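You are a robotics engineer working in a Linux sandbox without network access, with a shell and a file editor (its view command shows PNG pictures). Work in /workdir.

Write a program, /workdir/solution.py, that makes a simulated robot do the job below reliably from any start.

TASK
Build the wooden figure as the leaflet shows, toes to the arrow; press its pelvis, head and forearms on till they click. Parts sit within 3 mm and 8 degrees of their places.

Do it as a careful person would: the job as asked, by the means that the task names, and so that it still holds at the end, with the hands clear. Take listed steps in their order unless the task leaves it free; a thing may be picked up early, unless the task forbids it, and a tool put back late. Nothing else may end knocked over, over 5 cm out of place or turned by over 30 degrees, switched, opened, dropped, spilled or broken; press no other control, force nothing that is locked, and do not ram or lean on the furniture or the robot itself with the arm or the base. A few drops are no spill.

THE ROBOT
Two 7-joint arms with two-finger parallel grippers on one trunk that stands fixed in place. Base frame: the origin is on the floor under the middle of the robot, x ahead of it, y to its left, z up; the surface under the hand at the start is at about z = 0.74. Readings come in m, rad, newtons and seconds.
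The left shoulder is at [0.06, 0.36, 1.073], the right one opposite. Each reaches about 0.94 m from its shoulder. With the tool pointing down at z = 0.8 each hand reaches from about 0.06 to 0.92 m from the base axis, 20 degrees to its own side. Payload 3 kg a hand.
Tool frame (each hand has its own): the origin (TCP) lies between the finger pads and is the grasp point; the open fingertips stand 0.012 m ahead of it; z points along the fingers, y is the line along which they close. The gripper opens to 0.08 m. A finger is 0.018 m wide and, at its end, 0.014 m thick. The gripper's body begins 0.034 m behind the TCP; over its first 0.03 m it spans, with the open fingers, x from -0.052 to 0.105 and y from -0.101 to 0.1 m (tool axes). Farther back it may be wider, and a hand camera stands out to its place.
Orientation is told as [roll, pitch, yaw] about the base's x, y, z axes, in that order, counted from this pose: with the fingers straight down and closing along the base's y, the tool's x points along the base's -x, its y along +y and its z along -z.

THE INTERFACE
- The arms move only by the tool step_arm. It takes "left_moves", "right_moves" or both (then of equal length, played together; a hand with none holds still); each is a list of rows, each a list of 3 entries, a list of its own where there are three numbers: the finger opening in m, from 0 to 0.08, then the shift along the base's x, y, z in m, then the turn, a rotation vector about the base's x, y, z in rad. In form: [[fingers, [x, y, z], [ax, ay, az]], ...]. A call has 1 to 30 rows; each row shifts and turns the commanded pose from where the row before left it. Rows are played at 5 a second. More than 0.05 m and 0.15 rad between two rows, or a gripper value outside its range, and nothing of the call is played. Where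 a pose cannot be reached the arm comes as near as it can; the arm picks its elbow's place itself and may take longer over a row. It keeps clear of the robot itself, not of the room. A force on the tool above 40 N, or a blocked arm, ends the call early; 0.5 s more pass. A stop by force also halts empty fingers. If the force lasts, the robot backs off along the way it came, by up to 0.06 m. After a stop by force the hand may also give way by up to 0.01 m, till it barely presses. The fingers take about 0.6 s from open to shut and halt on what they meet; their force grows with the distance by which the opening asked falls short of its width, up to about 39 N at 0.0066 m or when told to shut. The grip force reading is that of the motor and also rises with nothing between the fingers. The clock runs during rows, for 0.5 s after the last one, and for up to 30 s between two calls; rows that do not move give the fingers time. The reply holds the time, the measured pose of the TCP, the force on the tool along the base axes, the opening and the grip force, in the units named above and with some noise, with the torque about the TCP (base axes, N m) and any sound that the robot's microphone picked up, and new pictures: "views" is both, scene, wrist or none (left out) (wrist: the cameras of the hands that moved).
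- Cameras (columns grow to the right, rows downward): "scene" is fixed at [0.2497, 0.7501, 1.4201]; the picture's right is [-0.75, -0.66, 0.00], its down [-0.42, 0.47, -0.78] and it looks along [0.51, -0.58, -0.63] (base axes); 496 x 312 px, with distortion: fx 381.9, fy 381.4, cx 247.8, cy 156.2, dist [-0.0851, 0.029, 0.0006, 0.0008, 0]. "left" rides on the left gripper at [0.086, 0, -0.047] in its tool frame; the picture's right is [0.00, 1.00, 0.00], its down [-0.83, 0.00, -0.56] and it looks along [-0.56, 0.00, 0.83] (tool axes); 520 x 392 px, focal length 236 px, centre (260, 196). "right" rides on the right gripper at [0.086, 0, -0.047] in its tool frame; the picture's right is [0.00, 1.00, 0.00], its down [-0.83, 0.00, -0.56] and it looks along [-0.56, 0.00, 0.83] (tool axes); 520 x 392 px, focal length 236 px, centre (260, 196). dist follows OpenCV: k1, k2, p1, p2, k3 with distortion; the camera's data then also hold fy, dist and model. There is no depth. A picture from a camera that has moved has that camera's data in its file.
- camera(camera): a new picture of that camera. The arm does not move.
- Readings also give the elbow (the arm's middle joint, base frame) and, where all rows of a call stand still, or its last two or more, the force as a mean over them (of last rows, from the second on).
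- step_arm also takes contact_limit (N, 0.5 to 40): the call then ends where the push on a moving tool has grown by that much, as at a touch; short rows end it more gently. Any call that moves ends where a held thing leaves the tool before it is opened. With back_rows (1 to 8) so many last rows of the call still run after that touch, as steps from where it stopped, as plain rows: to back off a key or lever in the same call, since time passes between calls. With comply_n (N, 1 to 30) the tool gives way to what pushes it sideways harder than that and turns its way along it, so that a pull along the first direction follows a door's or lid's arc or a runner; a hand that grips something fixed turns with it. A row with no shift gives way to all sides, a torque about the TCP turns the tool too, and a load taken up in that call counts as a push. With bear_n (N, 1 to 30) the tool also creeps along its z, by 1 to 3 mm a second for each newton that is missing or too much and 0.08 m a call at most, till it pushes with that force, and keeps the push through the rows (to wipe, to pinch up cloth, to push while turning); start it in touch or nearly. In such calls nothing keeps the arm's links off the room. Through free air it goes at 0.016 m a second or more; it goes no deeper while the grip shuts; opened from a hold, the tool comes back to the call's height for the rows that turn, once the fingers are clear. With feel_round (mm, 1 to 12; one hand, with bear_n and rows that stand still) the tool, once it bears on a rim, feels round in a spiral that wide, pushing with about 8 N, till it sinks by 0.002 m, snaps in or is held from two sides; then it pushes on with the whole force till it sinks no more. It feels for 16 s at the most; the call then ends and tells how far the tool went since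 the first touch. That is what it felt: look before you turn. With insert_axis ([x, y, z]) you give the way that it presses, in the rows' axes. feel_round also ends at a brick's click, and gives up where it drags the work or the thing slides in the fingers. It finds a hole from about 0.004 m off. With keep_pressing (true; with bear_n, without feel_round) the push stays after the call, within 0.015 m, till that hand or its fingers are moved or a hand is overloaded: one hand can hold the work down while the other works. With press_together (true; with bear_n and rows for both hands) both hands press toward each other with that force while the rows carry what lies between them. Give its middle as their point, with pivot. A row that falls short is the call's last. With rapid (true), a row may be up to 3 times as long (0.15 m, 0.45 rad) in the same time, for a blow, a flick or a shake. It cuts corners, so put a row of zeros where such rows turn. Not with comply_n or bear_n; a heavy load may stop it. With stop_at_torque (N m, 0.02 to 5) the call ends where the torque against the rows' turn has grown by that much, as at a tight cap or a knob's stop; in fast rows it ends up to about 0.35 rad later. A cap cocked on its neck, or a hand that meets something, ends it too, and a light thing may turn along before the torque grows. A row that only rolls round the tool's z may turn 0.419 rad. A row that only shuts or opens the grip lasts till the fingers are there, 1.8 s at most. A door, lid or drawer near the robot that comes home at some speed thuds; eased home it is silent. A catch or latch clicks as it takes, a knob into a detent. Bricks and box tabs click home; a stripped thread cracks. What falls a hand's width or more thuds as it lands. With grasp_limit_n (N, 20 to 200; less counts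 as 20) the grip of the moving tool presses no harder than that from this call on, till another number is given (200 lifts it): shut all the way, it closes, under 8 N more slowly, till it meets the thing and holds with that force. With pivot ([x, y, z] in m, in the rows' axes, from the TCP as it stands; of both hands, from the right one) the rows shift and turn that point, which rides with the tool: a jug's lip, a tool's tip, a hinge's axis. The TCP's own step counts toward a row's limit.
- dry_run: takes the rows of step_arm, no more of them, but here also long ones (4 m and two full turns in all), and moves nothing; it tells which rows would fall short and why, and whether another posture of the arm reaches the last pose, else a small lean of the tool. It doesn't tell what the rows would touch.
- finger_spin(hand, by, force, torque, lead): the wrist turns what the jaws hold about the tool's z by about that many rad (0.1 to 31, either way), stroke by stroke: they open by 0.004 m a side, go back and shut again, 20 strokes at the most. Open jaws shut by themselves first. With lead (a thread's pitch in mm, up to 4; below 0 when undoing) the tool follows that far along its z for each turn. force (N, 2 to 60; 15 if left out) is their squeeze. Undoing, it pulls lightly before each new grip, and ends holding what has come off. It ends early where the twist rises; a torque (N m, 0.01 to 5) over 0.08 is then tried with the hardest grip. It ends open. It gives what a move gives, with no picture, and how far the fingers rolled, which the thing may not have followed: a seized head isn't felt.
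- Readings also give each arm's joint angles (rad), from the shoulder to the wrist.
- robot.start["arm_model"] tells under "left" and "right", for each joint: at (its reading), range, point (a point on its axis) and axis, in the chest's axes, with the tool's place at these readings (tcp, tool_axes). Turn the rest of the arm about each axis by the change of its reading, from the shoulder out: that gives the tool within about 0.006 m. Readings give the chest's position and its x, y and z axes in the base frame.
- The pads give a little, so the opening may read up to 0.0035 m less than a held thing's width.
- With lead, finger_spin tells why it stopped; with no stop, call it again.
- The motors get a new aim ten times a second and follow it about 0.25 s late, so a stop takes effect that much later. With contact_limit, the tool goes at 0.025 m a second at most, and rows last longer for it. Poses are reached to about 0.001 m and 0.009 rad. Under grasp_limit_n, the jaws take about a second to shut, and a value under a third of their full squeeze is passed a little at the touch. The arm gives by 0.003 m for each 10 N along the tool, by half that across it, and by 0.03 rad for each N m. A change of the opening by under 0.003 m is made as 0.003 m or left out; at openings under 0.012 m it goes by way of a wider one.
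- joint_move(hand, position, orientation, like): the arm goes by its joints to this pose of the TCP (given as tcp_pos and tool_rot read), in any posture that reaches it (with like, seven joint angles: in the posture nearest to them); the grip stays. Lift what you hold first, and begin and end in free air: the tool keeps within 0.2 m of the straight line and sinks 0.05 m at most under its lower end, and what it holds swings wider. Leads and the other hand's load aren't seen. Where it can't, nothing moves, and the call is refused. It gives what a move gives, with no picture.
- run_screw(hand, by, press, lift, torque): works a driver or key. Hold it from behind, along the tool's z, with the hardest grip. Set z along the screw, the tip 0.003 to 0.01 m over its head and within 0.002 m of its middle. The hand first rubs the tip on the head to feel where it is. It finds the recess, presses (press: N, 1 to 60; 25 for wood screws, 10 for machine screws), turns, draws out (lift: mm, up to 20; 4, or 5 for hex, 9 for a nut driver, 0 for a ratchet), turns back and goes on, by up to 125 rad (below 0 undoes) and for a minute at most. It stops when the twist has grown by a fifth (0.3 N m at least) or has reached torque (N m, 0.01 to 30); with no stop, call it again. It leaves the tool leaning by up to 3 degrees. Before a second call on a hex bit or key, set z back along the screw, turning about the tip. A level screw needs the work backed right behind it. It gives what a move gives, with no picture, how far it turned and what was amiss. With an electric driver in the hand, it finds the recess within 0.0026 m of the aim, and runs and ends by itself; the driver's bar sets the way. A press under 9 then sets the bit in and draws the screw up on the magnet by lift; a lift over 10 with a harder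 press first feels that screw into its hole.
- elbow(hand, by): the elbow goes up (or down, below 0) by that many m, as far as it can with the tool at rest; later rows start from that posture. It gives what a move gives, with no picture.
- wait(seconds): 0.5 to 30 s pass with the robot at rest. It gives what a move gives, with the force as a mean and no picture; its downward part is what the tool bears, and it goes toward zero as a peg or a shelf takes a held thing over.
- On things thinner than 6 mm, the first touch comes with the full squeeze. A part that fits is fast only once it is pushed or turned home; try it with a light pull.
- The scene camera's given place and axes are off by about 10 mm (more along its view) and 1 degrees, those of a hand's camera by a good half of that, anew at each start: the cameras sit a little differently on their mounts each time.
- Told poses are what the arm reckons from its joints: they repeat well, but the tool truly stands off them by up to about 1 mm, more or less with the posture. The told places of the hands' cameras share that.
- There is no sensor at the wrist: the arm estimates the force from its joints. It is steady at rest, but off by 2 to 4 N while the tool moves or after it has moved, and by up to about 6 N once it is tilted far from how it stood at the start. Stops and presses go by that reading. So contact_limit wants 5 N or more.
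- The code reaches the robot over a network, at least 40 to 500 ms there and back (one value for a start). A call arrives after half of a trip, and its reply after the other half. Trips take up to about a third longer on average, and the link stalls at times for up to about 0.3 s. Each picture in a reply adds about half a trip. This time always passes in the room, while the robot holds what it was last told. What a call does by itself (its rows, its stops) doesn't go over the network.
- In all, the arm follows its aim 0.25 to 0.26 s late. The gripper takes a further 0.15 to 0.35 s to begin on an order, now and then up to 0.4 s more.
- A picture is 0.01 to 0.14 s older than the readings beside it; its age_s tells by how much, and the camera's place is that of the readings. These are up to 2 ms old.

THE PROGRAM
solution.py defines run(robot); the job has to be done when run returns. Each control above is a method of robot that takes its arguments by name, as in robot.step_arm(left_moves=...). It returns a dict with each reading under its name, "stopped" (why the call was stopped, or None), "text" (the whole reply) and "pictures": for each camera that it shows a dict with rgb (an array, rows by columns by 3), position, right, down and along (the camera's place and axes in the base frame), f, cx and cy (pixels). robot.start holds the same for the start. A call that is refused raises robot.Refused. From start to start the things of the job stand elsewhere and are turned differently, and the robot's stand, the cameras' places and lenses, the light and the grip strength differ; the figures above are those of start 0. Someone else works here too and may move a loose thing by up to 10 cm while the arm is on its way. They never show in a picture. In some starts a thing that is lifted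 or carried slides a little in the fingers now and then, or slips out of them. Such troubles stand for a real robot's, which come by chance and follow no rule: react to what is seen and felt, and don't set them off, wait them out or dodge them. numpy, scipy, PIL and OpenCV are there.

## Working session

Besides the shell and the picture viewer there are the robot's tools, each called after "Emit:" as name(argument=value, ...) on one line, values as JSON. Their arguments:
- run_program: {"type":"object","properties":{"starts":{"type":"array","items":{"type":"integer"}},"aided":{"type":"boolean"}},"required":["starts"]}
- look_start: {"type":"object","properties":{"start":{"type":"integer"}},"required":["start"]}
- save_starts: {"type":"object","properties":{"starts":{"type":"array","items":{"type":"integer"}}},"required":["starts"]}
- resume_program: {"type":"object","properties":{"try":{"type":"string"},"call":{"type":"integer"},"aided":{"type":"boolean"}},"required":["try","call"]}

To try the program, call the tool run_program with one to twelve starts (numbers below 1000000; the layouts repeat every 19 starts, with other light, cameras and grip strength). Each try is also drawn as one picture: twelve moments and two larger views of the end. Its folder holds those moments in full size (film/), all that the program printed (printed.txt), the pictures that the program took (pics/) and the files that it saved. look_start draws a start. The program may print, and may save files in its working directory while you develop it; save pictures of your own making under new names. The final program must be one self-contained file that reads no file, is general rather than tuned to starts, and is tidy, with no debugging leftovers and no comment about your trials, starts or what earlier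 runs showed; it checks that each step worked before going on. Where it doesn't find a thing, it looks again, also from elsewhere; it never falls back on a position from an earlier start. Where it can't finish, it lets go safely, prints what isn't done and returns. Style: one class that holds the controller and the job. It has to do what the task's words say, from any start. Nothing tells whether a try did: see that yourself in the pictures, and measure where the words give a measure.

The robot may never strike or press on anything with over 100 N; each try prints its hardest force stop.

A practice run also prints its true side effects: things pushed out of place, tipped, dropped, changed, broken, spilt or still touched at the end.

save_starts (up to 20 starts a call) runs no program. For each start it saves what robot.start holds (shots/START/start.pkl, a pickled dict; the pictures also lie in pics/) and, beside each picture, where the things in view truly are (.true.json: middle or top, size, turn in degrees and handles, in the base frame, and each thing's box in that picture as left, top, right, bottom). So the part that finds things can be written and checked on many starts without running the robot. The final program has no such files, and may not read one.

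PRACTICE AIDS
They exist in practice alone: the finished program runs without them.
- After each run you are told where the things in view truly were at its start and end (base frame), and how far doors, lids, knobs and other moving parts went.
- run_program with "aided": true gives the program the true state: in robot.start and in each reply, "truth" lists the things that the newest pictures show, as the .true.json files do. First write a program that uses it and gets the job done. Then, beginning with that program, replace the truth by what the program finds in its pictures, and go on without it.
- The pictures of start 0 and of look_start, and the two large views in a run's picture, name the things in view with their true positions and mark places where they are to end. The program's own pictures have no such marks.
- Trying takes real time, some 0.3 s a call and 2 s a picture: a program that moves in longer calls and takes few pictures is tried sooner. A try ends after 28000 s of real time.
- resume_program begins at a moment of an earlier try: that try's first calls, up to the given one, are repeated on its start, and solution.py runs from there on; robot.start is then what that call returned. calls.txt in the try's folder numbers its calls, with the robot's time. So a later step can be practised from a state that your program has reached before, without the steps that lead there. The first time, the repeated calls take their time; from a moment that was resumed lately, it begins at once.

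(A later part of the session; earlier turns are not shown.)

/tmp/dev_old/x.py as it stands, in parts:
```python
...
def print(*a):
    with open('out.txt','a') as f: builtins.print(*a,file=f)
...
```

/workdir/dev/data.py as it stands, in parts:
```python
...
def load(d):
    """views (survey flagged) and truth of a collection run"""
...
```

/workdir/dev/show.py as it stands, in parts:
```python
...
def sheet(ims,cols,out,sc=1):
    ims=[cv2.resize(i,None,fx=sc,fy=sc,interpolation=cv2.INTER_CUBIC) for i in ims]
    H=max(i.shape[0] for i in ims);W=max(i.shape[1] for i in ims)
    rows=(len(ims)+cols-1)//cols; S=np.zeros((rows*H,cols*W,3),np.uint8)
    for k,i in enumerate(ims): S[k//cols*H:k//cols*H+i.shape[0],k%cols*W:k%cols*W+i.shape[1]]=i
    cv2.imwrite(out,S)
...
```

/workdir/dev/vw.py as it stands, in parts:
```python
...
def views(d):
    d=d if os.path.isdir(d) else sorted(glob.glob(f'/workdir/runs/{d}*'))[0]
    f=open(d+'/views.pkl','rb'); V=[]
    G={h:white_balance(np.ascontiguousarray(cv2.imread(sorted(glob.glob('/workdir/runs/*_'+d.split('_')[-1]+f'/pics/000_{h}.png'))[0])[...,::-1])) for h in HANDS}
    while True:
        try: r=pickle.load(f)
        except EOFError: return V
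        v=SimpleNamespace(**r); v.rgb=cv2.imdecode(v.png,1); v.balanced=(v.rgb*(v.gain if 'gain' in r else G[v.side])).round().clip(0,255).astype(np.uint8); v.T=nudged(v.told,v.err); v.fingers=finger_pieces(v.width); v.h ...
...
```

```bash
cd /workdir/dev; cat motion.py; cat shapes.py | head -140; cat vw.py vm.py; cat s.sh o.sh
```

```text
from shapes import *
from scipy.spatial import cKDTree
from scipy.sparse.csgraph import dijkstra
import itertools

HANDS = {"left": 1, "right": -1}
OPEN = 0.08
WALL_GAP = 0.02
MOUNT = frame([0.086, 0, -0.047], [-0.56, 0, 0.83], Y)


class Stuck(Exception):
    """A step could not be done as planned."""


def euler(R):
    """Roll, pitch and yaw of a tool orientation, as the robot tells them."""
    R = R @ TOOL_DOWN
    roll = np.arctan2(R[2, 1], R[2, 2])
    R = R @ turn(X, -roll)[:3, :3]
    return [roll, np.arctan2(-R[2, 0], R[2, 2]), np.arctan2(-R[0, 1], R[1, 1])]


def shifted(T, by):
    return pose(T[:3, 3] + by, T[:3, :3])


def gap(A, B):
    """The shift and the turn, in base axes, that lead from pose A to pose B."""
    return B[:3, 3] - A[:3, 3], Rotation.from_matrix(B[:3, :3] @ A[:3, :3].T).as_rotvec()


def aimed(eye, at, heading):
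    """The tool pose that puts its camera at eye, looking at a point, with the fingers toward heading."""
    along = unit(np.subtract(at, eye))
    return frame(eye, along, np.cross(heading, along)) @ inv(MOUNT)


def arm_balls(arm, q):
    """Centres and radii of balls around the forearm, the wrist and (the last five) the gripper."""
    points, axes, tool = forward(arm, q)
    elbow, wrist = points[:, 3], points[:, 4]
    along, inward = arm["axes"][0, 2] * axes[:, 4], arm["axes"][0, 2] * axes[:, 5]
    forearm = [(0, -0.005, 0.058), (0, 0.04, 0.06), (0, 0.085, 0.06), (0.06, 0.08, 0.055), (0.12, 0.06, 0.06), (0.18, 0.035, 0.065),
               (0.24, 0.005, 0.066), (0.31, 0, 0.068)]
    balls = [(wrist - back * along + aside * inward, radius) for back, aside, radius in forearm]
    balls += [(elbow + side * 0.06 * axes[:, 3], 0.075) for side in (1, -1)]
    local = [((0, 0, -0.2), 0.055), ((0, 0, -0.25), 0.05), ((0, 0, -0.01), 0.035), ((0, 0, -0.09), 0.06),
             ((0, 0.07, -0.08), 0.055), ((0, -0.07, -0.08), 0.055), ((0.08, 0, -0.055), 0.035)]
    balls += [(tool[:, :3, 3] + tool[:, :3, :3] @ centre, radius) for centre, radius in local]
    return np.stack([centre for centre, _ in balls], 1), np.array([radius for _, radius in balls]), tool


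def other(hand):
    return "right" if hand == "left" else "left"


def backed(T, by):
    """A tool pose drawn back along the fingers."""
    return T @ pose([0, 0, -by])


class Motion:
    def __init__(self, robot):
        self.robot = robot
        self.state = dict(robot.start)
        self.clicks = 0
        self.arms = {hand: arm_from(robot.start, hand) for hand in HANDS}
        self.opening = {hand: OPEN for hand in HANDS}
        self.held = {hand: None for hand in HANDS}
        self.trail = {hand: [self.joints(hand)] for hand in HANDS}
        self.parking = {}
        for hand, side in HANDS.items():
            q, cost = postures(self.arms[hand], frame([0.34, 0.38 * side, 1.14], -Z, -X)[None])
            self.parking[hand] = q[0, cost.argmin()]
        self.random = np.random.default_rng(0)
        self.way_out = {hand: None for hand in HANDS}
        self.last_goal, self.shunned = None, []
        self.parts = [SimpleNamespace(number=k, kind=kind, T=None, mounted=kind == "base") for k, kind in enumerate(STOCK)]
        self.base, self.boards = self.parts[0], []
        self.mount_error = {hand: np.zeros(6) for hand in HANDS}
        self.gains = {hand: np.ones(3) for hand in HANDS}
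        self.unseen = np.zeros((0, 3))
        self.fixtures = block(np.arange(0.3, 1.0, 0.02), np.arange(-0.6, 0.7, 0.02), [TABLE + 0.19])
        self.fixtures[(self.fixtures[:, 0] > 0.75) & (self.fixtures[:, 1] > -0.05), 2] = TABLE + 0.25
        self.front, self.back, self.end = 0.3, 1.0, -0.52

    # ---- moving ----

    def call(self, control, **arguments):
        reply = getattr(self.robot, control)(**arguments)
        self.state.update(reply)
        heard = " ".join(line for line in reply["text"].splitlines() if line.startswith("heard"))
        self.clicks += heard.count("snap") + heard.count("click") - heard.count("pop")
        return reply

    def tool(self, hand):
        rotation = Rotation.from_euler("xyz", self.state[hand + "_tool_rot"]).as_matrix()
        return pose(self.state[hand + "_tcp_pos"], rotation @ TOOL_DOWN)

    def joints(self, hand):
        return np.array(self.state[hand + "_joint angles"])

    def width(self, hand):
        return self.state[hand + "_grip_width"]

    def rows(self, hand, goals, step):
        """Rows that lead the tool from pose to pose in straight lines."""
        rows = []
        for here, goal in zip([self.tool(hand)] + goals, goals):
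            shift, twist = gap(here, goal)
            count = min(int(max(np.linalg.norm(shift) / step, np.linalg.norm(twist) / 0.08)) + 1, 29 // len(goals))
            rows += [[self.opening[hand], list(shift / count), list(twist / count)]] * count
        return rows + [[self.opening[hand], [0, 0, 0], [0, 0, 0]]]

    def slide(self, hand, *goals, step=0.015, **options):
        return self.call("step_arm", **{hand + "_moves": self.rows(hand, list(goals), step)}, **options)

    def fingers(self, hand, opening, rows=3, **options):
        self.opening[hand] = opening
        return self.call("step_arm", **{hand + "_moves": [[opening, [0, 0, 0], [0, 0, 0]]] * rows}, **options)

    def standing(self, *ignored):
        """The parts whose places are known and that are in no hand."""
        return [part for part in self.parts if part.T is not None and part not in ignored + tuple(self.held.values())]

    def obstacles(self, *ignored):
        """Points on the easel, the pegs and the known parts, and where something unseen may be."""
        return np.vstack([self.fixtures, self.unseen] + [apply(part.T, SHAPES[part.kind].skin) for part in self.standing(*ignored)])

    def level(self, points):
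        """The height of what lies under points: the table, a board or the figure's base."""
        z = np.where(board_distance(self.boards, points) < 0.002, BOARD, TABLE)
        if self.base in self.standing():
            z = np.where(np.linalg.norm(points[..., :2] - self.base.T[:2, 3], axis=-1) < 0.069, TABLE + 0.022, z)
        return z

    def wall_distance(self, points):
        return np.minimum(self.back - points[..., 0], points[..., 1] - self.end + WALL_GAP)

    def gripper_room(self, tools, opening, points):
        """How far the gripper stays from the points, the table and the walls at each tool pose, up to 3 cm."""
        tools, boxes = np.array(tools), gripper_boxes(opening)
        corners = np.vstack([block(*box.T) for box in boxes])
        low, high = corners.min(0) - 0.03, corners.max(0) + 0.03
        middle = tools[:, :3, 3] - 0.08 * tools[:, :3, 2]
        points = points[((points > middle.min(0) - 0.19) & (points < middle.max(0) + 0.19)).all(1)]
        room = []
        for T in tools:
            local = (points - T[:3, 3]) @ T[:3, :3]
            local = local[((local > low) & (local < high)).all(1)]
            room.append(box_distance(boxes, local).min(initial=0.03))
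        placed = corners @ tools[:, :3, :3].transpose(0, 2, 1) + tools[:, None, :3, 3]
        return np.minimum(room, np.minimum(placed[..., 2] - self.level(placed) + 0.002, self.wall_distance(placed) - 0.005).min(1))

    def arm_room(self, hand, q, tree):
        """How far the arm behind the gripper stays from obstacles, walls and the other arm in each posture."""
        centres, radii, _ = arm_balls(self.arms[hand], q)
        second = other(hand)
        aside = self.joints(second) if self.held[second] else self.parking[second]
        apart = np.linalg.norm(centres[:, :, None] - arm_balls(self.arms[second], aside[None])[0], axis=-1) - radii[:, None] - radii
        centres, radii = centres[:, :-5], radii[:-5]
        near = np.minimum(tree.query(centres, distance_upper_bound=0.12)[0], self.wall_distance(centres))
        near = np.minimum(near, centres[..., 2] - BOARD)
        return np.minimum((near - radii).min(1), apart.min((1, 2)))

    def room(self, hand, q, space):
        """How far the whole arm stays from everything in each posture; what it holds is also kept over the table."""
        tools, tree = forward(self.arms[hand], q)[2], space.tree
        room = np.minimum(self.arm_room(hand, q, tree), self.gripper_room(tools, self.width(hand), tree.data))
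        part = self.held[hand]
        if part:
            skin = apply(part.grip, SHAPES[part.kind].skin[::3]) @ tools[:, :3, :3].transpose(0, 2, 1) + tools[:, None, :3, 3]
            near = np.minimum(tree.query(skin, distance_upper_bound=0.03)[0], skin[..., 2] - BOARD)
            room = np.min([room, near.min(1), self.wall_distance(skin).min(1), tools[:, 0, 3] - self.front + space.overhang], 0)
            if part.kind == "base":
                room[(tools @ part.grip)[:, 2, 2] < (self.tool(hand) @ part.grip)[2, 2] - 0.04] = -1
        return room

    def reach(self, hand, chains, tree):
        """For each chain of nearby tool poses, the best posture at its first pose and its cost (infinite: none)."""
        arm, chains = self.arms[hand], np.array(chains)
        q, cost = postures(arm, chains[:, 0])
        cost = cost + 0.05 * abs(q - self.joints(hand)).max(2)
        for T in (T for side, T in self.shunned if side == hand):
            cost += 1.5 * np.exp(-(((chains[:, 0] - T) * [2, 2, 2, 20]) ** 2).sum((1, 2)))[:, None]
        which = np.nonzero(np.isfinite(cost))
        if len(which[0]):
            following = q[which]
            room = self.arm_room(hand, following, tree)
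            fine = room > 0.012
            for k in range(1, chains.shape[1]):
                before = following
                following, met = settle(arm, chains[which[0], k], before, 7, margin=0.08, pull=0.0)
                fine &= met & (abs(following - before).max(1) < 0.7) & (self.arm_room(hand, following, tree) > 0.005)
            cost[which] = np.where(fine, cost[which] + 30 * np.maximum(0.04 - room, 0), np.inf)
        best = cost.argmin(1)
        return q[np.arange(len(q)), best], cost.min(1)

    def waypoints(self, hand, start, goal, scatter):
        """The start, the goal, and raised, withdrawn or earlier postures to go by, strewn wider with scatter."""
        arm, seeds, vias = self.arms[hand], [], []
        for q, T in zip((start, goal), forward(arm, np.array([start, goal]))[2]):
            inward = unit((arm["points"][0] - T[:3, 3]) * [1, 1, 0])
            for back, rise, draw in [(0.05, 0.02, 0), (0, 0.08, 0), (0.03, 0.16, 0.03), (0.08, 0.05, 0.1), (0, 0.27, 0.12)] * (1 + 2 * scatter):
                vias.append(shifted(backed(T, back), rise * Z + draw * inward + self.random.normal(0, 0.025 * scatter, 3)))
                seeds.append(q + self.random.normal(0, 0.1 * scatter, 7))
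        q, met = settle(arm, np.array(vias), np.array(seeds), 12, margin=0.1, pull=0.0)
        hubs = start + self.random.uniform(0, 1, (16, 7)) * (goal - start)
        hubs[:, :4] += self.random.uniform(0.3, 1, (16, 1)) * ([0.0, -0.3, 0.0, 2.0] - hubs[:, :4])
        return np.vstack([start, goal, q[met], hubs, self.parking[hand], *self.trail[hand][-5:]])

    def passable(self, hand, ends, rooms, space):
        """Whether the joints can go straight from one posture to another; rooms tell how tight the two ends are."""
        count = int(np.clip(np.linalg.norm((ends[1] - ends[0]) * [40, 40, 30, 30, 18, 18, 8]), 4, 60))
        q, steps = np.linspace(*ends, count), np.arange(count)
        track = forward(self.arms[hand], q)[2][:, :3, 3]
        swing = np.linalg.norm(track - np.linspace(track[0], track[-1], count), axis=1).max()
        first, last = rooms - 0.2 * abs(rooms)
        need = np.minimum(first + 0.002 * (steps - 1), last + 0.002 * (steps[::-1] - 1))
        need = np.clip(need, min(0.003, rooms.min() - 0.001), space.margin)
        return (swing < 0.19 and track[:, 2].min() > track[[0, -1], 2].min() - 0.04
                and all((self.room(hand, q[k::3], space) >= need[k::3]).all() for k in range(3)))

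    def travel(self, hand, goal, posture=None):
        """Go to a tool pose in free air by the joints, round whatever is in the way; an idle other hand goes aside."""
        if not self.held[other(hand)] and posture is not self.parking[hand]:
            self.park(other(hand))
        tree, self.last_goal = cKDTree(self.obstacles()), (hand, goal)
        if posture is None:
            (posture,), (cost,) = self.reach(hand, [[goal]], tree)
            if not np.isfinite(cost):
                raise Stuck("a pose is out of reach")
        for scatter, margin, overhang in ((0, 0.02, 0.01), (1, 0.015, 0.04), (1, 0.01, 0.1), (2, 0.005, 0.3)):
            if self.route(hand, goal, posture, SimpleNamespace(tree=tree, scatter=scatter, margin=margin, overhang=overhang)):
                return
        raise Stuck("there is no free way")

    def route(self, hand, goal, posture, space):
        """Look for the shortest free chain of joint moves to a posture and follow it; tells whether there was one."""
        nodes = self.waypoints(hand, self.joints(hand), posture, space.scatter)
        tools, rooms = forward(self.arms[hand], nodes)[2], self.room(hand, nodes, space)
        tools[1] = goal
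        length, checked, here = abs(nodes[:, None] - nodes).max(2) + 0.7, set(), 0
        length[2:, 2:] += 4 * np.maximum(TABLE + 0.4 - np.minimum.outer(tools[2:, 2, 3], tools[2:, 2, 3]), 0)
        if self.held[hand]:
            length += 8 * np.maximum(tools[:, 2, 3] - tools[:2, 2, 3].max() - 0.07, 0)
        length[2:][rooms[2:] < 0.6 * space.margin] = np.inf
        while here != 1:
            onward, legs = dijkstra(length.T, indices=1, return_predecessors=True)[1], []
            if onward[here] < 0 or len(checked) > 150 * (1 + space.scatter):
                return False
            while not legs or legs[-1][1] != 1:
                at = legs[-1][1] if legs else here
                legs.append((at, onward[at]))
            unchecked = [leg for leg in legs if leg not in checked]
            if unchecked:
                leg = unchecked[-1]
                checked.add(leg)
                if not self.passable(hand, nodes[list(leg)], rooms[list(leg)], space):
                    length[leg] = np.inf
                continue
            ahead = onward[here]
            try:
                reply = self.call("joint_move", hand=hand, position=list(tools[ahead, :3, 3]),
                                  orientation=euler(tools[ahead, :3, :3]), like=list(nodes[ahead]))
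            except self.robot.Refused:
                length[here, ahead] = np.inf
                continue
            if reply["stopped"]:
                raise Stuck("the arm was stopped on its way")
            self.trail[hand].append(self.joints(hand))
            here = ahead
        return True

    def parked(self, hand):
        return abs(self.joints(hand) - self.parking[hand]).max() < 0.1

    def park(self, hand):
        if not self.parked(hand):
            self.travel(hand, forward(self.arms[hand], self.parking[hand][None])[2][0], self.parking[hand])
from kin import *
from scipy.spatial import ConvexHull
from types import SimpleNamespace

TABLE = 0.74
BOARD = TABLE + 0.008
NOTHING, WOOD, HOLE, STEEL, DISC, PRINT = range(6)
ARM_SLOPE = np.radians(40)


def lathe(profile, depth=1.0, power=2.0, corners=20):
    """Corners of a body along z from (height, half width) pairs; depth and power make it oval or boxy."""
    a = np.arange(corners) * 2 * np.pi / corners
    ring = np.column_stack([np.cos(a), np.sin(a)])
    ring = np.sign(ring) * abs(ring) ** (2 / power) * [1, depth]
    return np.vstack([np.column_stack([ring * r, np.full(corners, z)]) for z, r in profile])


def ball(centre, radius, low=-1.0, high=1.0):
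    a = np.linspace(np.arcsin(low), np.arcsin(high), 8)
    return lathe(zip(radius * np.sin(a), radius * np.cos(a) + 0.01)) * 1.01 + centre


def block(xs, ys, zs):
    return np.array([(x, y, z) for x in xs for y in ys for z in zs], float)


def mouth(z, radius, x=0.0):
    return HOLE, lathe([(z - 0.1, radius), (z + 0.1, radius)], corners=16) + [x, 0, 0]


def pin(low, high, radius):
    return lathe([(low, radius), (high - radius, radius), (high - 0.3 * radius, 0.75 * radius), (high, 0.3 * radius)], corners=10)


def shoulder(side):
    """The frame of a shoulder pin on the chest, in mm."""
    return frame([29 * side, 0, 41.3], [np.cos(ARM_SLOPE) * side, 0, np.sin(ARM_SLOPE)], [side, 0, -1])


def convex(material, corners):
    """A convex piece from points in mm."""
    hull = ConvexHull(corners / 1000)
    corners = hull.points[hull.vertices]
    centre = (corners.min(0) + corners.max(0)) / 2
    cones = hull.points[hull.simplices] - centre
    inside = centre + np.average(cones.sum(1) / 4, 0, abs(np.linalg.det(cones)))
    return SimpleNamespace(material=material, corners=corners, faces=np.unique(hull.equations.round(6), axis=0),
                           inside=inside, volume=hull.volume,
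                           centre=centre, radius=np.linalg.norm(corners - centre, axis=1).max())


def skin_of(piece, step):
    """Points spread over a piece's surface."""
    grid = block(*[np.linspace(a, b, int((b - a) / step) + 2) for a, b in zip(piece.corners.min(0), piece.corners.max(0))])
    depth = grid @ piece.faces[:, :3].T + piece.faces[:, 3]
    return (grid - depth.max(1, keepdims=True) * piece.faces[depth.argmax(1), :3])[abs(depth.max(1)) < step / 2]


def shape(*pieces):
    pieces = [convex(*piece) for piece in pieces]
    skin = [skin_of(piece, 0.008 if piece.material == DISC else 0.004) for piece in pieces if piece.material not in (HOLE, PRINT)]
    wood = [piece for piece in pieces if piece.material in (WOOD, DISC)]
    middle = np.average([piece.inside for piece in wood], 0, [piece.volume for piece in wood])
    return SimpleNamespace(pieces=pieces, skin=np.vstack(skin), middle=middle, volume=sum(piece.volume for piece in wood))


def tube(profile, hole):
    return shape((WOOD, lathe(profile)), mouth(0, hole), mouth(profile[-1][0], hole))


FOOTPRINT = np.vstack([lathe([(22, 7), (22.3, 7)]) + [x, y, 0] for x in (-5, 5) for y in (7, -32)])
SHAPES = {
    "base": shape((DISC, lathe([(0, 68), (20, 68), (22, 66)], corners=40)),
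                  (PRINT, FOOTPRINT + [14, 0, 0]), (PRINT, FOOTPRINT - [14, 0, 0]),
                  (PRINT, np.vstack([block([-7.5, 7.5], [-43], [22, 22.3]), block([0], [-56], [22, 22.3])])),
                  (STEEL, pin(22, 184, 2) + [14, 0, 0]), (STEEL, pin(22, 184, 2) - [14, 0, 0])),
    "foot": shape((WOOD, block([-9, 9], [-7.3, 10], [0, 14.8])),
                  (WOOD, np.vstack([block([-9, 9], [-7.3], [0, 14.8]), block([-9.8, 9.8], [-26.3], [0, 8.7]),
                                    block([-6, 6], [-34.8], [0, 6])])), mouth(0, 3.3), mouth(15, 3.3)),
    "shin": tube([(0, 6.3), (3, 7.3), (40, 10.3), (50, 9.8), (55, 9.1), (58, 7.5)], 3.3),
    "knee": shape((WOOD, ball([0, 0, 7], 8.8, -0.79, 0.79)), mouth(0, 3.3), mouth(14, 3.3)),
    "thigh": tube([(0, 7.4), (3, 8.6), (27, 11.25), (40, 12.2), (48, 12.1), (54, 10.8), (58, 7.2)], 3.3),
    "pelvis": shape((WOOD, lathe([(0, 23.5), (4, 26.5), (10, 27.1), (17, 26.5), (26, 24.1), (32, 20.1)], 0.564, 3.0, 32)),
                    (STEEL, block([-3, 3], [-3, 3], [32, 127])), mouth(0, 3.3, 14), mouth(0, 3.3, -14)),
    "waist": tube([(0, 9.1), (2.6, 11.3), (5.5, 12.55), (8.3, 13.05), (11.1, 12.55), (14, 11.3), (16.6, 9.1)], 4.9),
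    "chest": shape((WOOD, lathe([(0, 17.9), (10, 21.7), (20, 23.8), (32, 25.8), (42, 25.8), (47, 24.9), (50.6, 23)], 0.62, 2.6, 28)),
                   *[(WOOD, ball(shoulder(side)[:3, 3], 9.5)) for side in (1, -1)],
                   *[(STEEL, apply(shoulder(side), pin(9, 27.5, 2.3))) for side in (1, -1)],
                   *[(HOLE, block([-3.8, 3.8], [-3.8, 3.8], [z - 0.1, z + 0.1])) for z in (0, 50.6)]),
    "neck": tube([(0, 7.3), (1.5, 8.5), (10.5, 8.5), (12, 7.3)], 4.9),
    "head": shape((WOOD, lathe([(0, 8), (5, 11), (12, 13.1), (19.5, 14.45), (26, 14.55), (32, 13.4), (37.5, 10.1), (40.5, 5.3),
                                (41.7, 1.5)])), mouth(0, 4.9)),
    "upper arm": shape((WOOD, lathe([(0, 7), (3, 8.4), (10, 9.1), (25, 8.6), (42, 7.1)])), (WOOD, ball([0, 0, 45.8], 7.2, -0.8, 0.7)),
                       (STEEL, pin(50.8, 61.5, 2.4)), mouth(0, 3.3)),
    "forearm": shape((WOOD, lathe([(0, 6.4), (3, 7.4), (10, 7.8), (38, 5.4)])), (WOOD, ball([0, 0, 40.3], 5.1)),
                     (WOOD, ball([0, 0, 0], 1) * [8.6, 4.3, 15.2] + [0, 0, 55.6]), mouth(0, 3)),
}
ROD_ROOM = [convex(WOOD, lathe([(22, 8), (120, 8)]))]
STOCK = ["base", "pelvis", "waist", "chest", "neck", "head"] + 2 * ["foot", "shin", "knee", "thigh", "upper arm", "forearm"]


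def pierce(piece, T, origin, rays):
    """How far along each ray the piece at pose T is met; infinite where it is missed."""
    origin, rays = apply(inv(T), origin), rays @ T[:3, :3]
    depth = np.full(len(rays), np.inf)
    near = np.linalg.norm(np.cross(piece.centre - origin, unit(rays)), axis=1) < piece.radius
    if near.any():
        slope = rays[near] @ piece.faces[:, :3].T + 1e-12
        reach = -(piece.faces[:, :3] @ origin + piece.faces[:, 3]) / slope
        enter, leave = np.where(slope < 0, reach, 0).max(1), np.where(slope > 0, reach, np.inf).min(1)
        depth[near] = np.where(enter < leave, enter, np.inf)
    return depth


def gripper_boxes(opening):
    """Boxes (low and high corner, tool frame) around the gripper; the first four are the fingers."""
    w = opening * 500
    fingers = [[(-9, w, -10), (9, w + 15, 12)], [(-11, w + 2, -34), (11, w + 27, -10)]]
    fingers += [[(a[0], -b[1], a[2]), (b[0], -a[1], b[2])] for a, b in fingers]
    body = [[(-21, -102, -100), (21, 102, -34)], [(-53, -17, -100), (0, 17, -44)], [(0, -9, -105), (90, 9, -55)],
            [(64, -16, -70), (107, 16, -33)], [(-48, -48, -200), (48, 48, -95)], [(-25, -102, -145), (25, 102, -95)]]
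    return np.array(fingers + body) / 1000


def box_distance(boxes, points):
    """Distance of each point from the nearest of the boxes."""
    points = points.astype(np.float32)[..., None, :]
    gap = np.maximum(np.maximum(boxes[:, 0].astype(np.float32) - points, points - boxes[:, 1].astype(np.float32)), 0)
    return np.sqrt(np.einsum("...i,...i", gap, gap).min(-1))


def board_distance(boards, points):
    """How far points lie beside the nearest board; below zero over it."""
    return np.min([(abs(apply(inv(T), points)[..., :2]) - half).max(-1) for T, half in boards], 0, initial=1.0)
"""usage: vw.py RUN 'indices' [size] : crops of logged views with overlays and net maps"""
from data import *
from show import sheet
from net import segment
def views(d):
    d=d if os.path.isdir(d) else sorted(glob.glob(f'/workdir/runs/{d}*'))[0]
    f=open(d+'/views.pkl','rb'); V=[]
    G={h:white_balance(np.ascontiguousarray(cv2.imread(sorted(glob.glob('/workdir/runs/*_'+d.split('_')[-1]+f'/pics/000_{h}.png'))[0])[...,::-1])) for h in HANDS}
    while True:
        try: r=pickle.load(f)
        except EOFError: return V
        v=SimpleNamespace(**r); v.rgb=cv2.imdecode(v.png,1); v.balanced=(v.rgb*(v.gain if 'gain' in r else G[v.side])).round().clip(0,255).astype(np.uint8); v.T=nudged(v.told,v.err); v.fingers=finger_pieces(v.width); v.hand=[(v.fingers,v.tool)]; V.append(v)
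def ready(V):
    """as the program had them"""
    for v in V:
        v.rgb=v.balanced; v.maps=segment(v.rgb)
        if v.held: v.hand=v.hand[:1]+[(SHAPES[v.held[0]].pieces,v.tool@v.held[1])]
        v.clear=clear_mask(v)
    return V
def allbodies(v): return v.bodies+([(v.held[0],v.tool@v.held[1])] if v.held else [])
def mapimg(m): return np.dstack([m[STEEL]//2+m[DISC]//2,m[WOOD]-np.minimum(m[WOOD],m[HOLE])//1+0*m[0],np.maximum(m[HOLE],m[STEEL])])
if __name__=='__main__':
    V=views(sys.argv[1]); ims=[]; r=int(sys.argv[3]) if len(sys.argv)>3 else 80; maps=len(sys.argv)>4
    for i in eval(sys.argv[2]):
        v=V[i]; c=project(v,apply(v.tool,[0,0,0.012]))[0] if r<196 else np.array([260,196])
        x0,y0=np.clip(c-r,0,np.maximum([520-2*r,392-2*r],0)).astype(int); box=(x0,y0,x0+2*r,y0+2*r); sc=400/(2*r)
        im=np.ascontiguousarray(overlay(v,allbodies(v),sc,box)); cv2.putText(im,str(i),(3,15),0,0.5,(0,0,255),1); ims.append(im)
        if maps: ims.append(cv2.resize(mapimg(segment(v.balanced))[y0:y0+2*r,x0:x0+2*r],None,fx=sc,fy=sc))
    sheet(ims,4,'/workdir/v/a.png')
"""usage: vm.py 'RUN:idx[:radius]' ... : crops + net maps from several runs"""
from vw import *
ims=[]; C={}
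for a in sys.argv[1:]:
    r,i,*k=a.split(':'); V=C.setdefault(r,None) or views(r); C[r]=V; v=V[int(i)]; r=int(k[0]) if k else 130
    c=project(v,apply(v.tool,[0,0,0.012]))[0] if r<196 else np.array([260,196])
    if len(k)>1: c=np.array([int(k[1]),int(k[2])])
    x0,y0=np.clip(c-r,0,np.maximum([520-2*r,392-2*r],0)).astype(int); sc=400/(2*r)
    im=np.ascontiguousarray(overlay(v,allbodies(v),sc,(x0,y0,x0+2*r,y0+2*r))); cv2.putText(im,a[-12:],(3,15),0,0.5,(0,0,255),1); ims.append(im)
    if not os.environ.get('NOMAP'): ims.append(cv2.resize(mapimg(segment(v.balanced))[y0:y0+2*r,x0:x0+2*r],None,fx=sc,fy=sc))
sheet(ims,4,'/workdir/v/a.png')
#!/bin/bash
# s.sh RUNPREFIX : mishaps per run
for d in /workdir/runs/$1*; do echo "## $(basename $d)"; awk '/^== step/{st=$3} /^c[0-9]+ grip/{g=$1" "$3" "$4} /STUCK|leant|refused|left the tool|pop|Error|stock missing \[.[a-z]/{sub(/^ +/,""); print "s" st, "[" g "]", $0}' $d/out.txt | sed 's/!! STUCK//; s/  */ /g; s/refused joint_move//' | cut -c1-${2:-170} | uniq -c -w 60 | sed 's/^ *//' | head -${3:-25}; done
#!/bin/bash
# o.sh RUN [from-pattern] [lines]
f=$(ls -d /workdir/runs/$1*|head -1)/out.txt
awk "/${2:-.}/,0" $f | grep -v "  v[0-9]* grip " | sed 's/stopped in row/row/; s/ hand): the force on the too*l*/)/; s/ step_arm//; s/ \[\] / /; s/  */ /g' | cut -c1-170 | head -${3:-70}
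```

View /workdir/v/a.png

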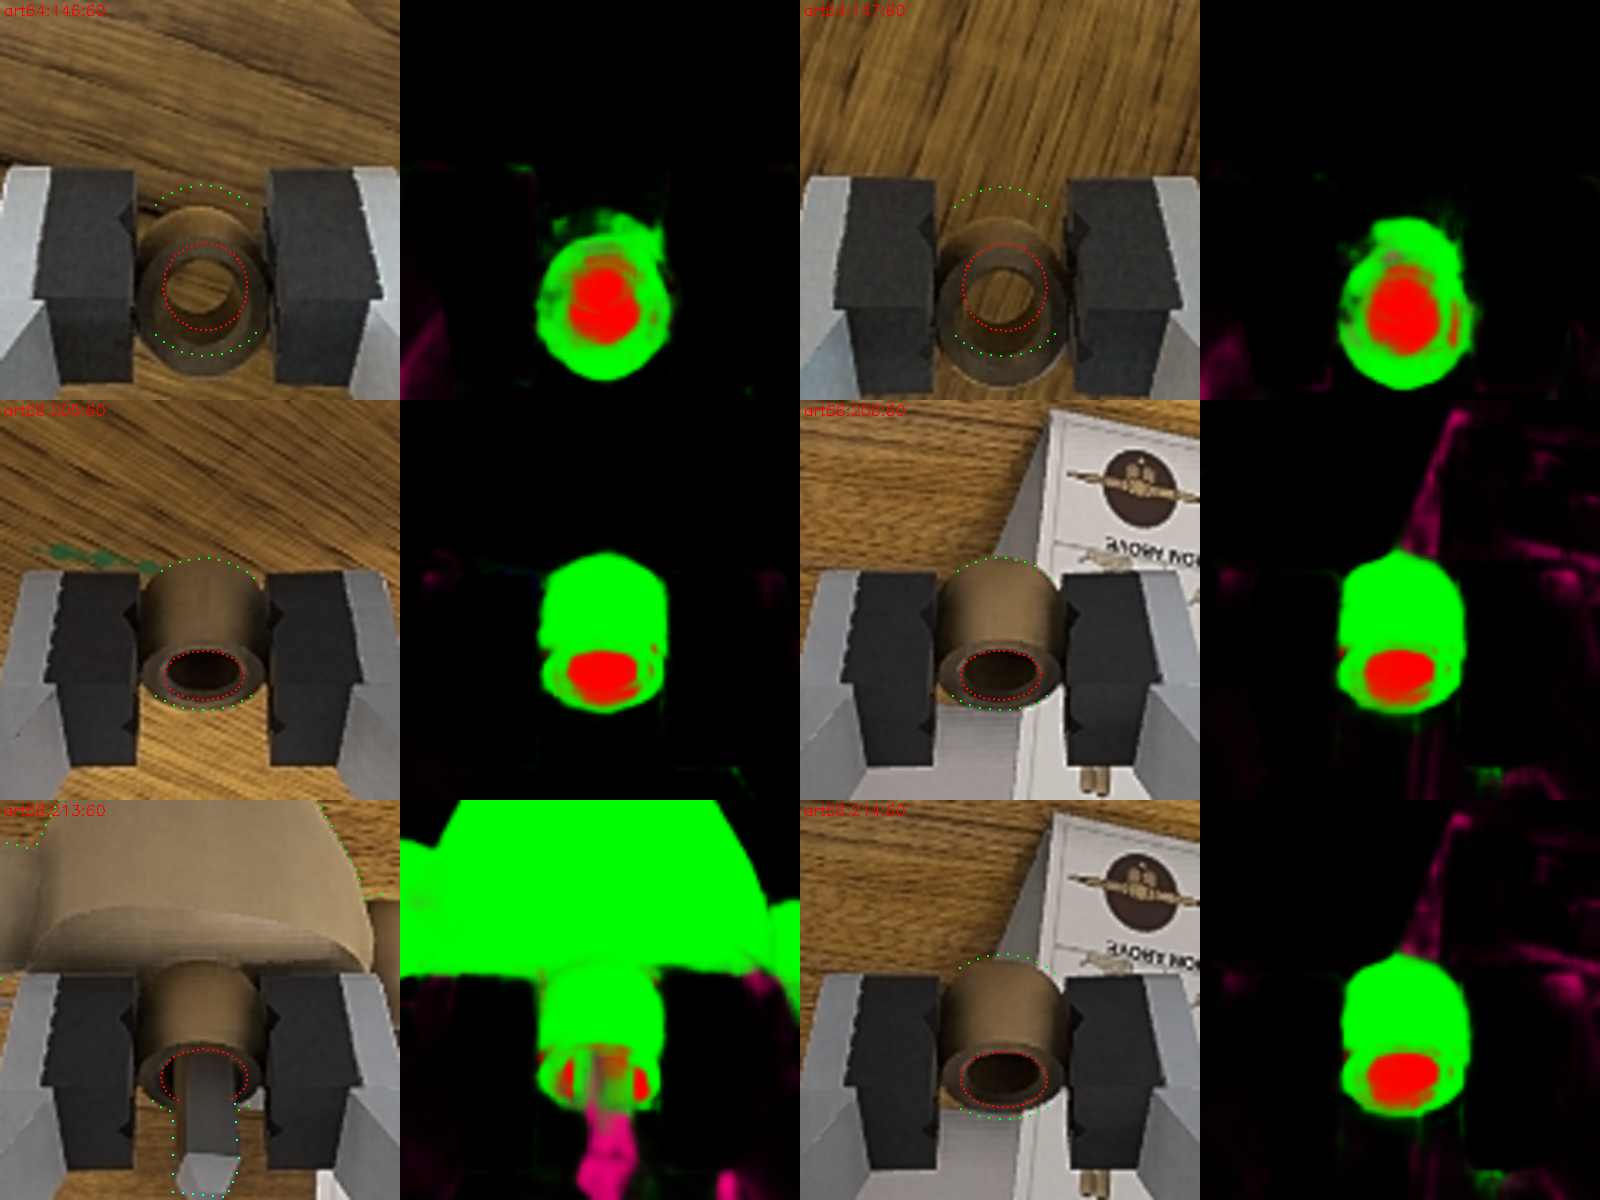

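```bash
cd /workdir/dev; export OPENBLAS_NUM_THREADS=1; ls /workdir/runs | tail -30 | tr '\n' ' '; cat /tmp/tg.py; cat > /tmp/band.py <<'E'
import sys; sys.path.insert(0,'/workdir/dev')
from vw import *
ims=[]
for r in ['025_start66','025_start68','025_start71','024_start63']:
    try: V=views(r)
    except Exception as e: print(r,e); continue
    for side in HANDS:
        W=[v for v in V if v.side==side]
        S=np.array([v.rgb for v in W[::2]],np.float32)
        ims.append(np.median(S,0).astype(np.uint8)[250:]); print(r,side,np.round(W[-1].err*1000,1))
sheet(ims,3,'/workdir/v/a.png')
for k in range(19):
    s=pickle.load(open(f'/workdir/scenes/{k}.pkl','rb')) if os.path.exists(f'/workdir/scenes/{k}.pkl') else pickle.load(open(f'/workdir/dev/scenes/{k}.pkl','rb'))
    P=np.array([T[:3,3] for T in s['T'] if T is not None]); print(k,np.round([P[:,1].min(),P[:,1].max(),P[:,0].max()],2),end=' ')
E
python3 /tmp/band.py
```

```text
010_start46 010_start47 010_start48 011_start38 012_start49 013_start50 014_start57 015_start57 016_start57 017_start57 018_start52 018_start55 018_start56 019_start58 019_start60 020_start60 021_start60 022_start58 023_start62 023_start65 023_start67 023_start69 024_start59 024_start61 024_start63 024_start64 025_start66 025_start68 025_start70 025_start71 """re-measures held parts in logged views: tg.py RUN kind"""
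import sys; sys.path.insert(0,'/workdir/dev')
from vw import *
from job import Job
from harness import NAMES as NM
V=views(sys.argv[1]); sc=pickle.load(open(sorted(glob.glob(f'/workdir/runs/{sys.argv[1]}*'))[0]+'/scene.pkl','rb')); j=Job(SimpleNamespace(start=sc['start'])); prev=None
for i,v in enumerate(V):
    if v.held and v.held[0]==sys.argv[2]:
        first=prev!=i-1; prev=i
        if first: part=SimpleNamespace(number=99,kind=v.held[0],grip=v.held[1],width=v.width,doubts=0)
        ready([v]); v.hand=v.hand[:1]; j.held={v.side:part}; j.state[v.side+'_grip_width']=v.width; j.bodies=lambda *a:[(SHAPES[k].pieces,T) for k,T in v.bodies]
        g=part.grip; t=time.time(); j.measure_grip(v.side,v,first); t=time.time()-t
        sh=fit(part.kind,part.grip,[v],j.bodies(),1e-4,1e-4,search=0.002,riding=True)[1:]
        c=apply(v.tool@part.grip,SHAPES[part.kind].middle); tr=[t for t in v.truth if NM.get(t['name'])==part.kind]
        print(i,first,1000*(part.grip-g)[:3,3],np.degrees(gap(g,part.grip)[1]),sh,part.doubts,f'{t:.1f}s',*[(1000*(c-t['centre']),t['tilt']) for t in tr if np.linalg.norm(c-t['centre'])<0.02])
        if i>int(sys.argv[3]): break
025_start66 left [-0.8  3.1 -7.4  1.8  0.4  1.9]
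025_start66 right [ 2.7  2.   8.8 -5.9 -5.4 -5.9]
025_start68 left [ 0.9  3.  -1.1  2.4  1.4 -6.3]
025_start68 right [ 4.2  3.6  8.5 -9.7  1.2 10.3]
025_start71 left [ -4.2   4.4  -9.2 -22.   -2.3  -6.1]
025_start71 right [-1.6 -1.8  5.  -3.3 -5.6 -5.4]
024_start63 left [ 2.4  3.8 -4.3  1.3  0.2  5.1]
024_start63 right [ 0.2  3.2 -4.6 -5.  -1.   6.4]
0 [-0.37  0.41  0.88] 1 [-0.41  0.42  0.87] 2 [-0.39  0.35  0.72] 3 [-0.38  0.51  0.75] 4 [-0.48  0.34  0.92] 5 [-0.42  0.34  0.91] 6 [-0.41  0.49  0.86] 7 [-0.36  0.44  0.88] 8 [-0.4   0.38  0.85] 9 [-0.39  0.52  0.89] 10 [-0.41  0.48  0.91] 11 [-0.46  0.44  0.93] 12 [-0.48  0.45  0.86] 13 [-0.52  0.35  0.77] 14 [-0.5   0.36  0.8 ] 15 [-0.48  0.4   0.9 ] 16 [-0.45  0.42  0.9 ] 17 [-0.49  0.33  0.94] 18 [-0.35  0.51  0.84] 
```

View /workdir/v/a.png

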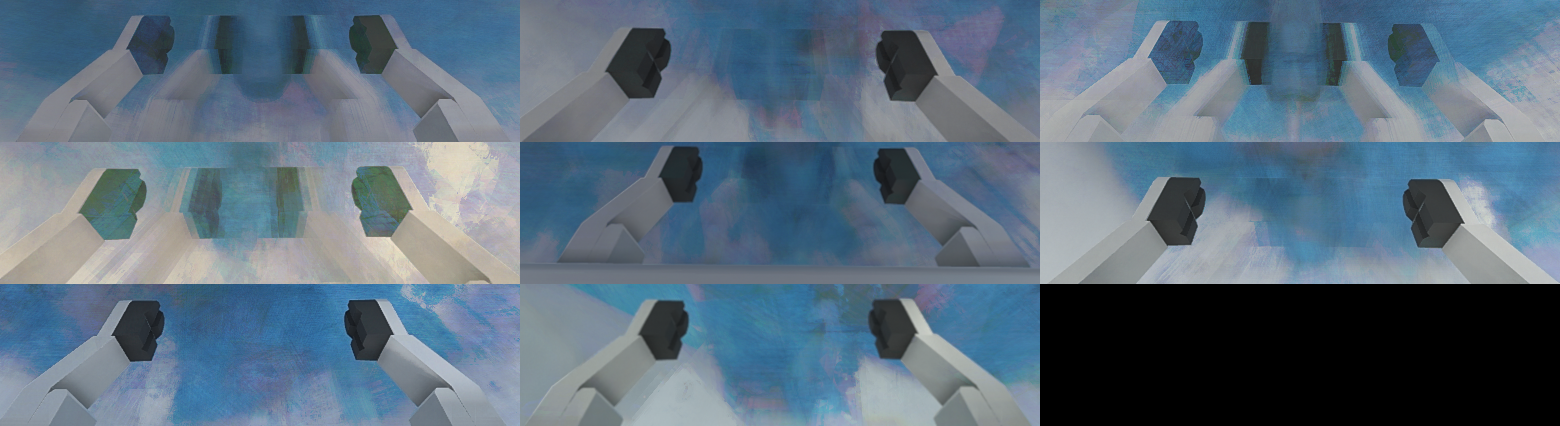

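```bash
cd /workdir/runs; for d in 023* 024* 025*; do awk -v d=$d '/^== step/{st=$3} /^c[0-9]+ grip/{g=$3" "$4" "$(NF-2)} /carrier/{match($0,/sh[0-9.]+\/[0-9]+/); split(substr($0,RSTART+2,RLENGTH-2),a,"/"); if(a[1]<0.62||a[2]<30) print d, "s"st, "["g"]", $1,$3,$4, a[1]"/"a[2]}' $d/out.txt; done | sed 's/d\[.* \(0\.[0-9]*\/\)/ \1/' | awk '{printf "%s; ",$0} END{print ""}' | sed 's/_start/_/g' | cut -c1-3500; echo; grep -h "carrier pelvis" 025_start68/out.txt | cut -c1-120
```

```text
023_62 s13 [pelvis right tilt15] v130 base  0.74/27; 023_62 s13 [pelvis left tilt13] v171 base  0.86/14; 023_62 s13 [pelvis left tilt13] v175 base  0.77/13; 023_62 s13 [pelvis left tilt13] v179 base  0.83/12; 023_62 s13 [pelvis left tilt13] v183 base  0.65/17; 023_62 s16 [chest left tilt0] v198 pelvis  0.58/93; 023_62 s16 [chest left tilt0] v199 pelvis  0.46/50; 023_62 s18 [head right tilt0] v218 pelvis  0.92/13; 023_62 s18 [head right tilt0] v219 pelvis  0.73/11; 023_62 s22 [forearm right tilt38] v242 upper arm 0.93/28; 023_65 s13 [pelvis right tilt1] v146 base  0.71/21; 023_65 s13 [pelvis right tilt1] v147 base  0.77/22; 023_65 s13 [pelvis right tilt1] v151 base  0.91/22; 023_65 s13 [pelvis right tilt1] v155 base  0.95/19; 023_65 s13 [pelvis right tilt1] v159 base  0.89/18; 023_65 s13 [pelvis right tilt1] v163 base  0.90/21; 023_65 s13 [pelvis right tilt1] v167 base  0.91/22; 023_65 s13 [pelvis right tilt1] v171 base d[-0.1 1.00/20; 023_65 s13 [pelvis right tilt1] v175 base d[-0.2 1.00/19; 023_65 s13 [pelvis left tilt1] v187 base  0.53/15; 023_65 s15 [waist right tilt0] v194 pelvis  0.61/127; 023_65 s15 [waist right tilt0] v195 pelvis  0.45/73; 023_65 s16 [chest right tilt0] v202 pelvis  0.56/94; 023_65 s16 [chest right tilt0] v203 pelvis  0.40/47; 023_65 s18 [head right tilt0] v237 pelvis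 d[0.3 1.00/11; 023_65 s18 [head right tilt0] v238 pelvis  0.64/14; 023_65 s20 [upper arm tilt49] v246 chest d[-0.1 1.00/22; 023_65 s20 [upper arm tilt49] v250 chest d[-0. 1.00/21; 023_65 s20 [upper arm tilt49] v254 chest d[ 1.00/22; 023_65 s24 [forearm right tilt0] v278 upper arm 0.57/60; 023_67 s13 [pelvis right tilt1] v108 base  0.65/17; 023_67 s13 [pelvis right tilt1] v109 base  0.76/25; 023_67 s13 [pelvis right tilt1] v113 base  0.76/25; 023_67 s13 [pelvis right tilt1] v117 base  0.78/27; 023_67 s13 [pelvis right tilt1] v125 base  0.74/27; 023_67 s13 [pelvis right tilt1] v129 base  0.70/27; 023_67 s13 [pelvis right tilt1] v133 base  0.72/29; 023_67 s13 [pelvis right tilt1] v137 base  0.78/23; 023_67 s13 [pelvis right tilt1] v148 base  0.48/52; 023_67 s13 [pelvis right tilt1] v149 base  0.62/26; 023_67 s13 [pelvis right tilt1] v153 base  0.58/26; 023_67 s13 [pelvis right tilt1] v157 base  0.66/29; 023_67 s13 [pelvis right tilt1] v161 base  0.63/27; 023_67 s13 [pelvis right tilt1] v165 base  0.58/24; 023_67 s13 [pelvis right tilt1] v169 base  0.64/22; 023_67 s13 [pelvis right tilt1] v173 base  0.78/27; 023_67 s13 [pelvis right tilt1] v177 base  0.65/26; 023_67 s13 [pelvis right tilt1] v188 base  0.54/41; 023_67 s13 [pelvis right tilt1] v189 base  0.68/25; 023_67 s13 [pelvis right tilt1] v193 base  0.69/26; 023_67 s13 [pelvis right tilt1] v197 base  0.61/23; 023_67 s13 [pelvis right tilt1] v201 base  0.62/26; 023_67 s13 [pelvis right tilt1] v205 base  0.70/23; 023_67 s13 [pelvis right tilt1] v209 base  0.71/21; 023_67 s13 [pelvis right tilt1] v213 base  0.73/26; 023_67 s13 [pelvis right tilt1] v217 base  0.62/24; 023_69 s13 [pelvis right tilt1] v120 base  0.00/0; 023_69 s13 [pelvis right tilt1] v121 base  0.00/0; 023_69 s13 [pelvis right tilt1] v125 base  0.00/0; 023_69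 s13 [pelvis right tilt1] v129 base  0.00/0; 023_69 s13 [pelvis right tilt1] v133 base  0.00/0; 023_69 s13 [pelvis right tilt1] v137 base  0.00/0; 023_69 s13 [pelvis right tilt1] v141 base  0.00/0; 023_69 s13 [pelvis right tilt1] v145 base  0.00/0; 023_69 s13 [pelvis right tilt1] v149 base  0.00/0; 023_69 s13 [pelvis left tilt1] v161 base  0.85/26; 023_69 s13 [pelvis left tilt1] v165

   v120 carrier pelvis d[-0.4 -0.5  0.2] a[-0.1 -0.  -1.1] sh0.81/186 err[-0.3  0.8  0.1] tilt0/0 yaw90/91
   v121 carrier pelvis d[-0.4 -0.2  0.4] a[ 0.2 -0.2  1.7] sh0.63/103 err[-0.9  0.4  0.5] tilt0/0 yaw92/91
   v130 carrier pelvis d[-0.2 -0.3 -0.3] a[-0.   0.2 -1.2] sh0.91/160 err[-0.9  0.1  0.2] tilt0/0 yaw91/91
   v131 carrier pelvis d[ 0.   0.5 -0.3] a[-0.2  0.  -0.7] sh0.95/105 err[-0.8  0.8 -0.1] tilt0/0 yaw90/91
   v138 carrier pelvis d[ 0.5 -0.5 -0.2] a[ 0.2 -0.2  0.8] sh0.84/61 err[-0.5  0.1 -0.3] tilt0/0 yaw91/91
   v139 carrier pelvis d[-0.1  0.3  0.4] a[0.1 0.  0.7] sh0.89/57 err[-0.6  0.3  0.1] tilt0/0 yaw91/91
   v146 carrier pelvis d[ 0.2  0.7 -0.1] a[-0.   0.   1.8] sh0.85/41 err[-0.4  1.   0. ] tilt0/0 yaw93/91
   v147 carrier pelvis d[-0.1 -0.  -0.2] a[0.  0.  1.1] sh0.70/54 err[-0.4  1.  -0.2] tilt0/0 yaw94/91
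```

```bash
cd /workdir/runs; for d in 024* 025*; do awk -v d=$d '/^== step/{st=$3} /^c[0-9]+ grip/{g=$3" "$4" "$(NF-2)} /carrier/{match($0,/sh[0-9.]+\/[0-9]+/); split(substr($0,RSTART+2,RLENGTH-2),a,"/"); if(a[1]<0.55||a[2]<22) print substr(d,10), "s"st, "["g"]", $1,$3, a[1]"/"a[2]}' $d/out.txt; done | head -40 | tr '\n' ';'; echo; grep -h "carrier pelvis" 025_start71/out.txt 025_start66/out.txt | awk '{print $1}' | tr '\n' ' '; grep -h "sits.*False" 025*/out.txt | cut -c1-110 | head -30
```

```text
59 s14 [pelvis right tilt1] v115 base 0.67/6;59 s16 [waist left tilt0] v122 pelvis 0.52/149;59 s16 [waist left tilt0] v123 pelvis 0.33/80;59 s17 [chest right tilt0] v131 pelvis 0.34/44;59 s19 [head right tilt0] v147 pelvis 0.40/15;61 s14 [pelvis left tilt0] v145 base 0.86/21;63 s1 [base left tilt27] v89 base 0.23/878;63 s1 [base left tilt15] v107 base 0.43/632;63 s1 [base left tilt0] v127 base 0.46/708;63 s1 [base left tilt15] v145 base 0.32/875;63 s1 [base left tilt0] v163 base 0.39/747;64 s14 [pelvis left tilt0] v121 base 0.79/14;64 s14 [pelvis left tilt0] v125 base 1.00/12;66 s14 [pelvis right tilt15] v155 base 0.39/23;66 s14 [pelvis left tilt9] v180 base 0.89/9;66 s14 [pelvis left tilt9] v184 base 1.00/7;66 s16 [waist left tilt15] v192 pelvis 0.13/47;66 s19 [head right tilt0] v251 pelvis 0.44/18;66 s19 [head left tilt0] v275 pelvis 0.67/6;66 s19 [head left tilt15] v300 pelvis 0.52/56;68 s14 [pelvis right tilt0] v113 base 0.67/9;70 s19 [head right tilt0] v180 pelvis 0.85/20;70 s19 [head right tilt0] v181 pelvis 0.69/16;71 s14 [pelvis right tilt15] v204 base 0.00/0;71 s14 [pelvis left tilt1] v228 base 0.47/110;71 s14 [pelvis right tilt1] v252 base 0.80/15;71 s14 [pelvis left tilt0] v276 base 0.00/0;71 s14 [pelvis left tilt15] v301 base 1.00/21;71 s17 [chest right tilt0]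 v317 pelvis 0.24/54;71 s18 [neck right tilt0] v325 pelvis 0.42/57;71 s19 [head left tilt0] v338 pelvis 1.00/14;71 s19 [head right tilt0] v362 pelvis 0.87/15;71 s19 [head right tilt0] v386 pelvis 0.95/21;71 s19 [head right tilt0] v387 pelvis 0.94/18;
v308 v309 v316 v317 v324 v325 v338 v362 v386 v387 v191 v192 v199 v200 v207 v208 v212 v216 v243 v244 v251 v275 v299 v300    v35 sits foot False d[ 0.3  0.3 -0.4] sh0.53/55 err[ 1.  -0.2  0. ] tilt0/0 yaw-160/-155
   v61 sits shin False d[ 0.5  0.1 -0.1] sh0.50/18 err[ 0.7 -0.4  0.1] tilt0/0 yaw147/-159
   v342 sits head False d[-1.3  0.5  4. ] sh1.00/79 err[ 0.1 -0.3 -3.2] tilt0/1 yaw-32/10
   v360 sits head False d[0.8 0.5 4.4] sh0.98/89 err[-0.8 -0.3 -3.8] tilt0/1 yaw-32/10
   v378 sits head False d[0.2 0.3 4.9] sh0.99/78 err[-0.7 -0.2 -4. ] tilt0/1 yaw-32/10
   v195 sits forearm False d[-4.8  1.5 -1.4] sh0.68/136 
   v217 sits upper arm False d[ 2.3  1.2 -5.7] sh0.66/110 err[ 3.9 -2.2  4.7] tilt50/52 yaw179/157
   v239 sits upper arm False d[-2.4  4.5 -3.7] sh0.56/117 err[ 8.2 -5.5  3.4] tilt50/52 yaw141/132
   v93 sits knee False d[-0.6  0.   0. ] sh0.05/19 err[ -0.3 -28.1  -0.9] tilt0/0 yaw30/-105
   v95 sits knee False d[-0.1 -0.1 -0.3] sh0.02/45 err[ -0.3 -28.1  -0.9] tilt0/0 yaw30/-105
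   v35 sits foot False d[ 0.7  0.5 -0.1] sh0.49/51 err[ 1.5 -0.2  0.1] tilt0/0 yaw-157/-153
   v463 sits head False d[-1.5  0.3  3.9] sh0.94/85 err[ 0.3 -0.7 -2.5] tilt0/1 yaw-154/-100
```

```bash
cd /workdir/dev; export OPENBLAS_NUM_THREADS=1; python3 vm.py 025_start66:190:196 025_start66:192:196 025_start71:203:196 025_start71:316:196 025_start71:337:196 025_start68:112:196; python3 -c "
import cv2; a=cv2.imread('/workdir/v/a.png'); print(a.shape)"
```

```text
(1200, 1600, 3)
```

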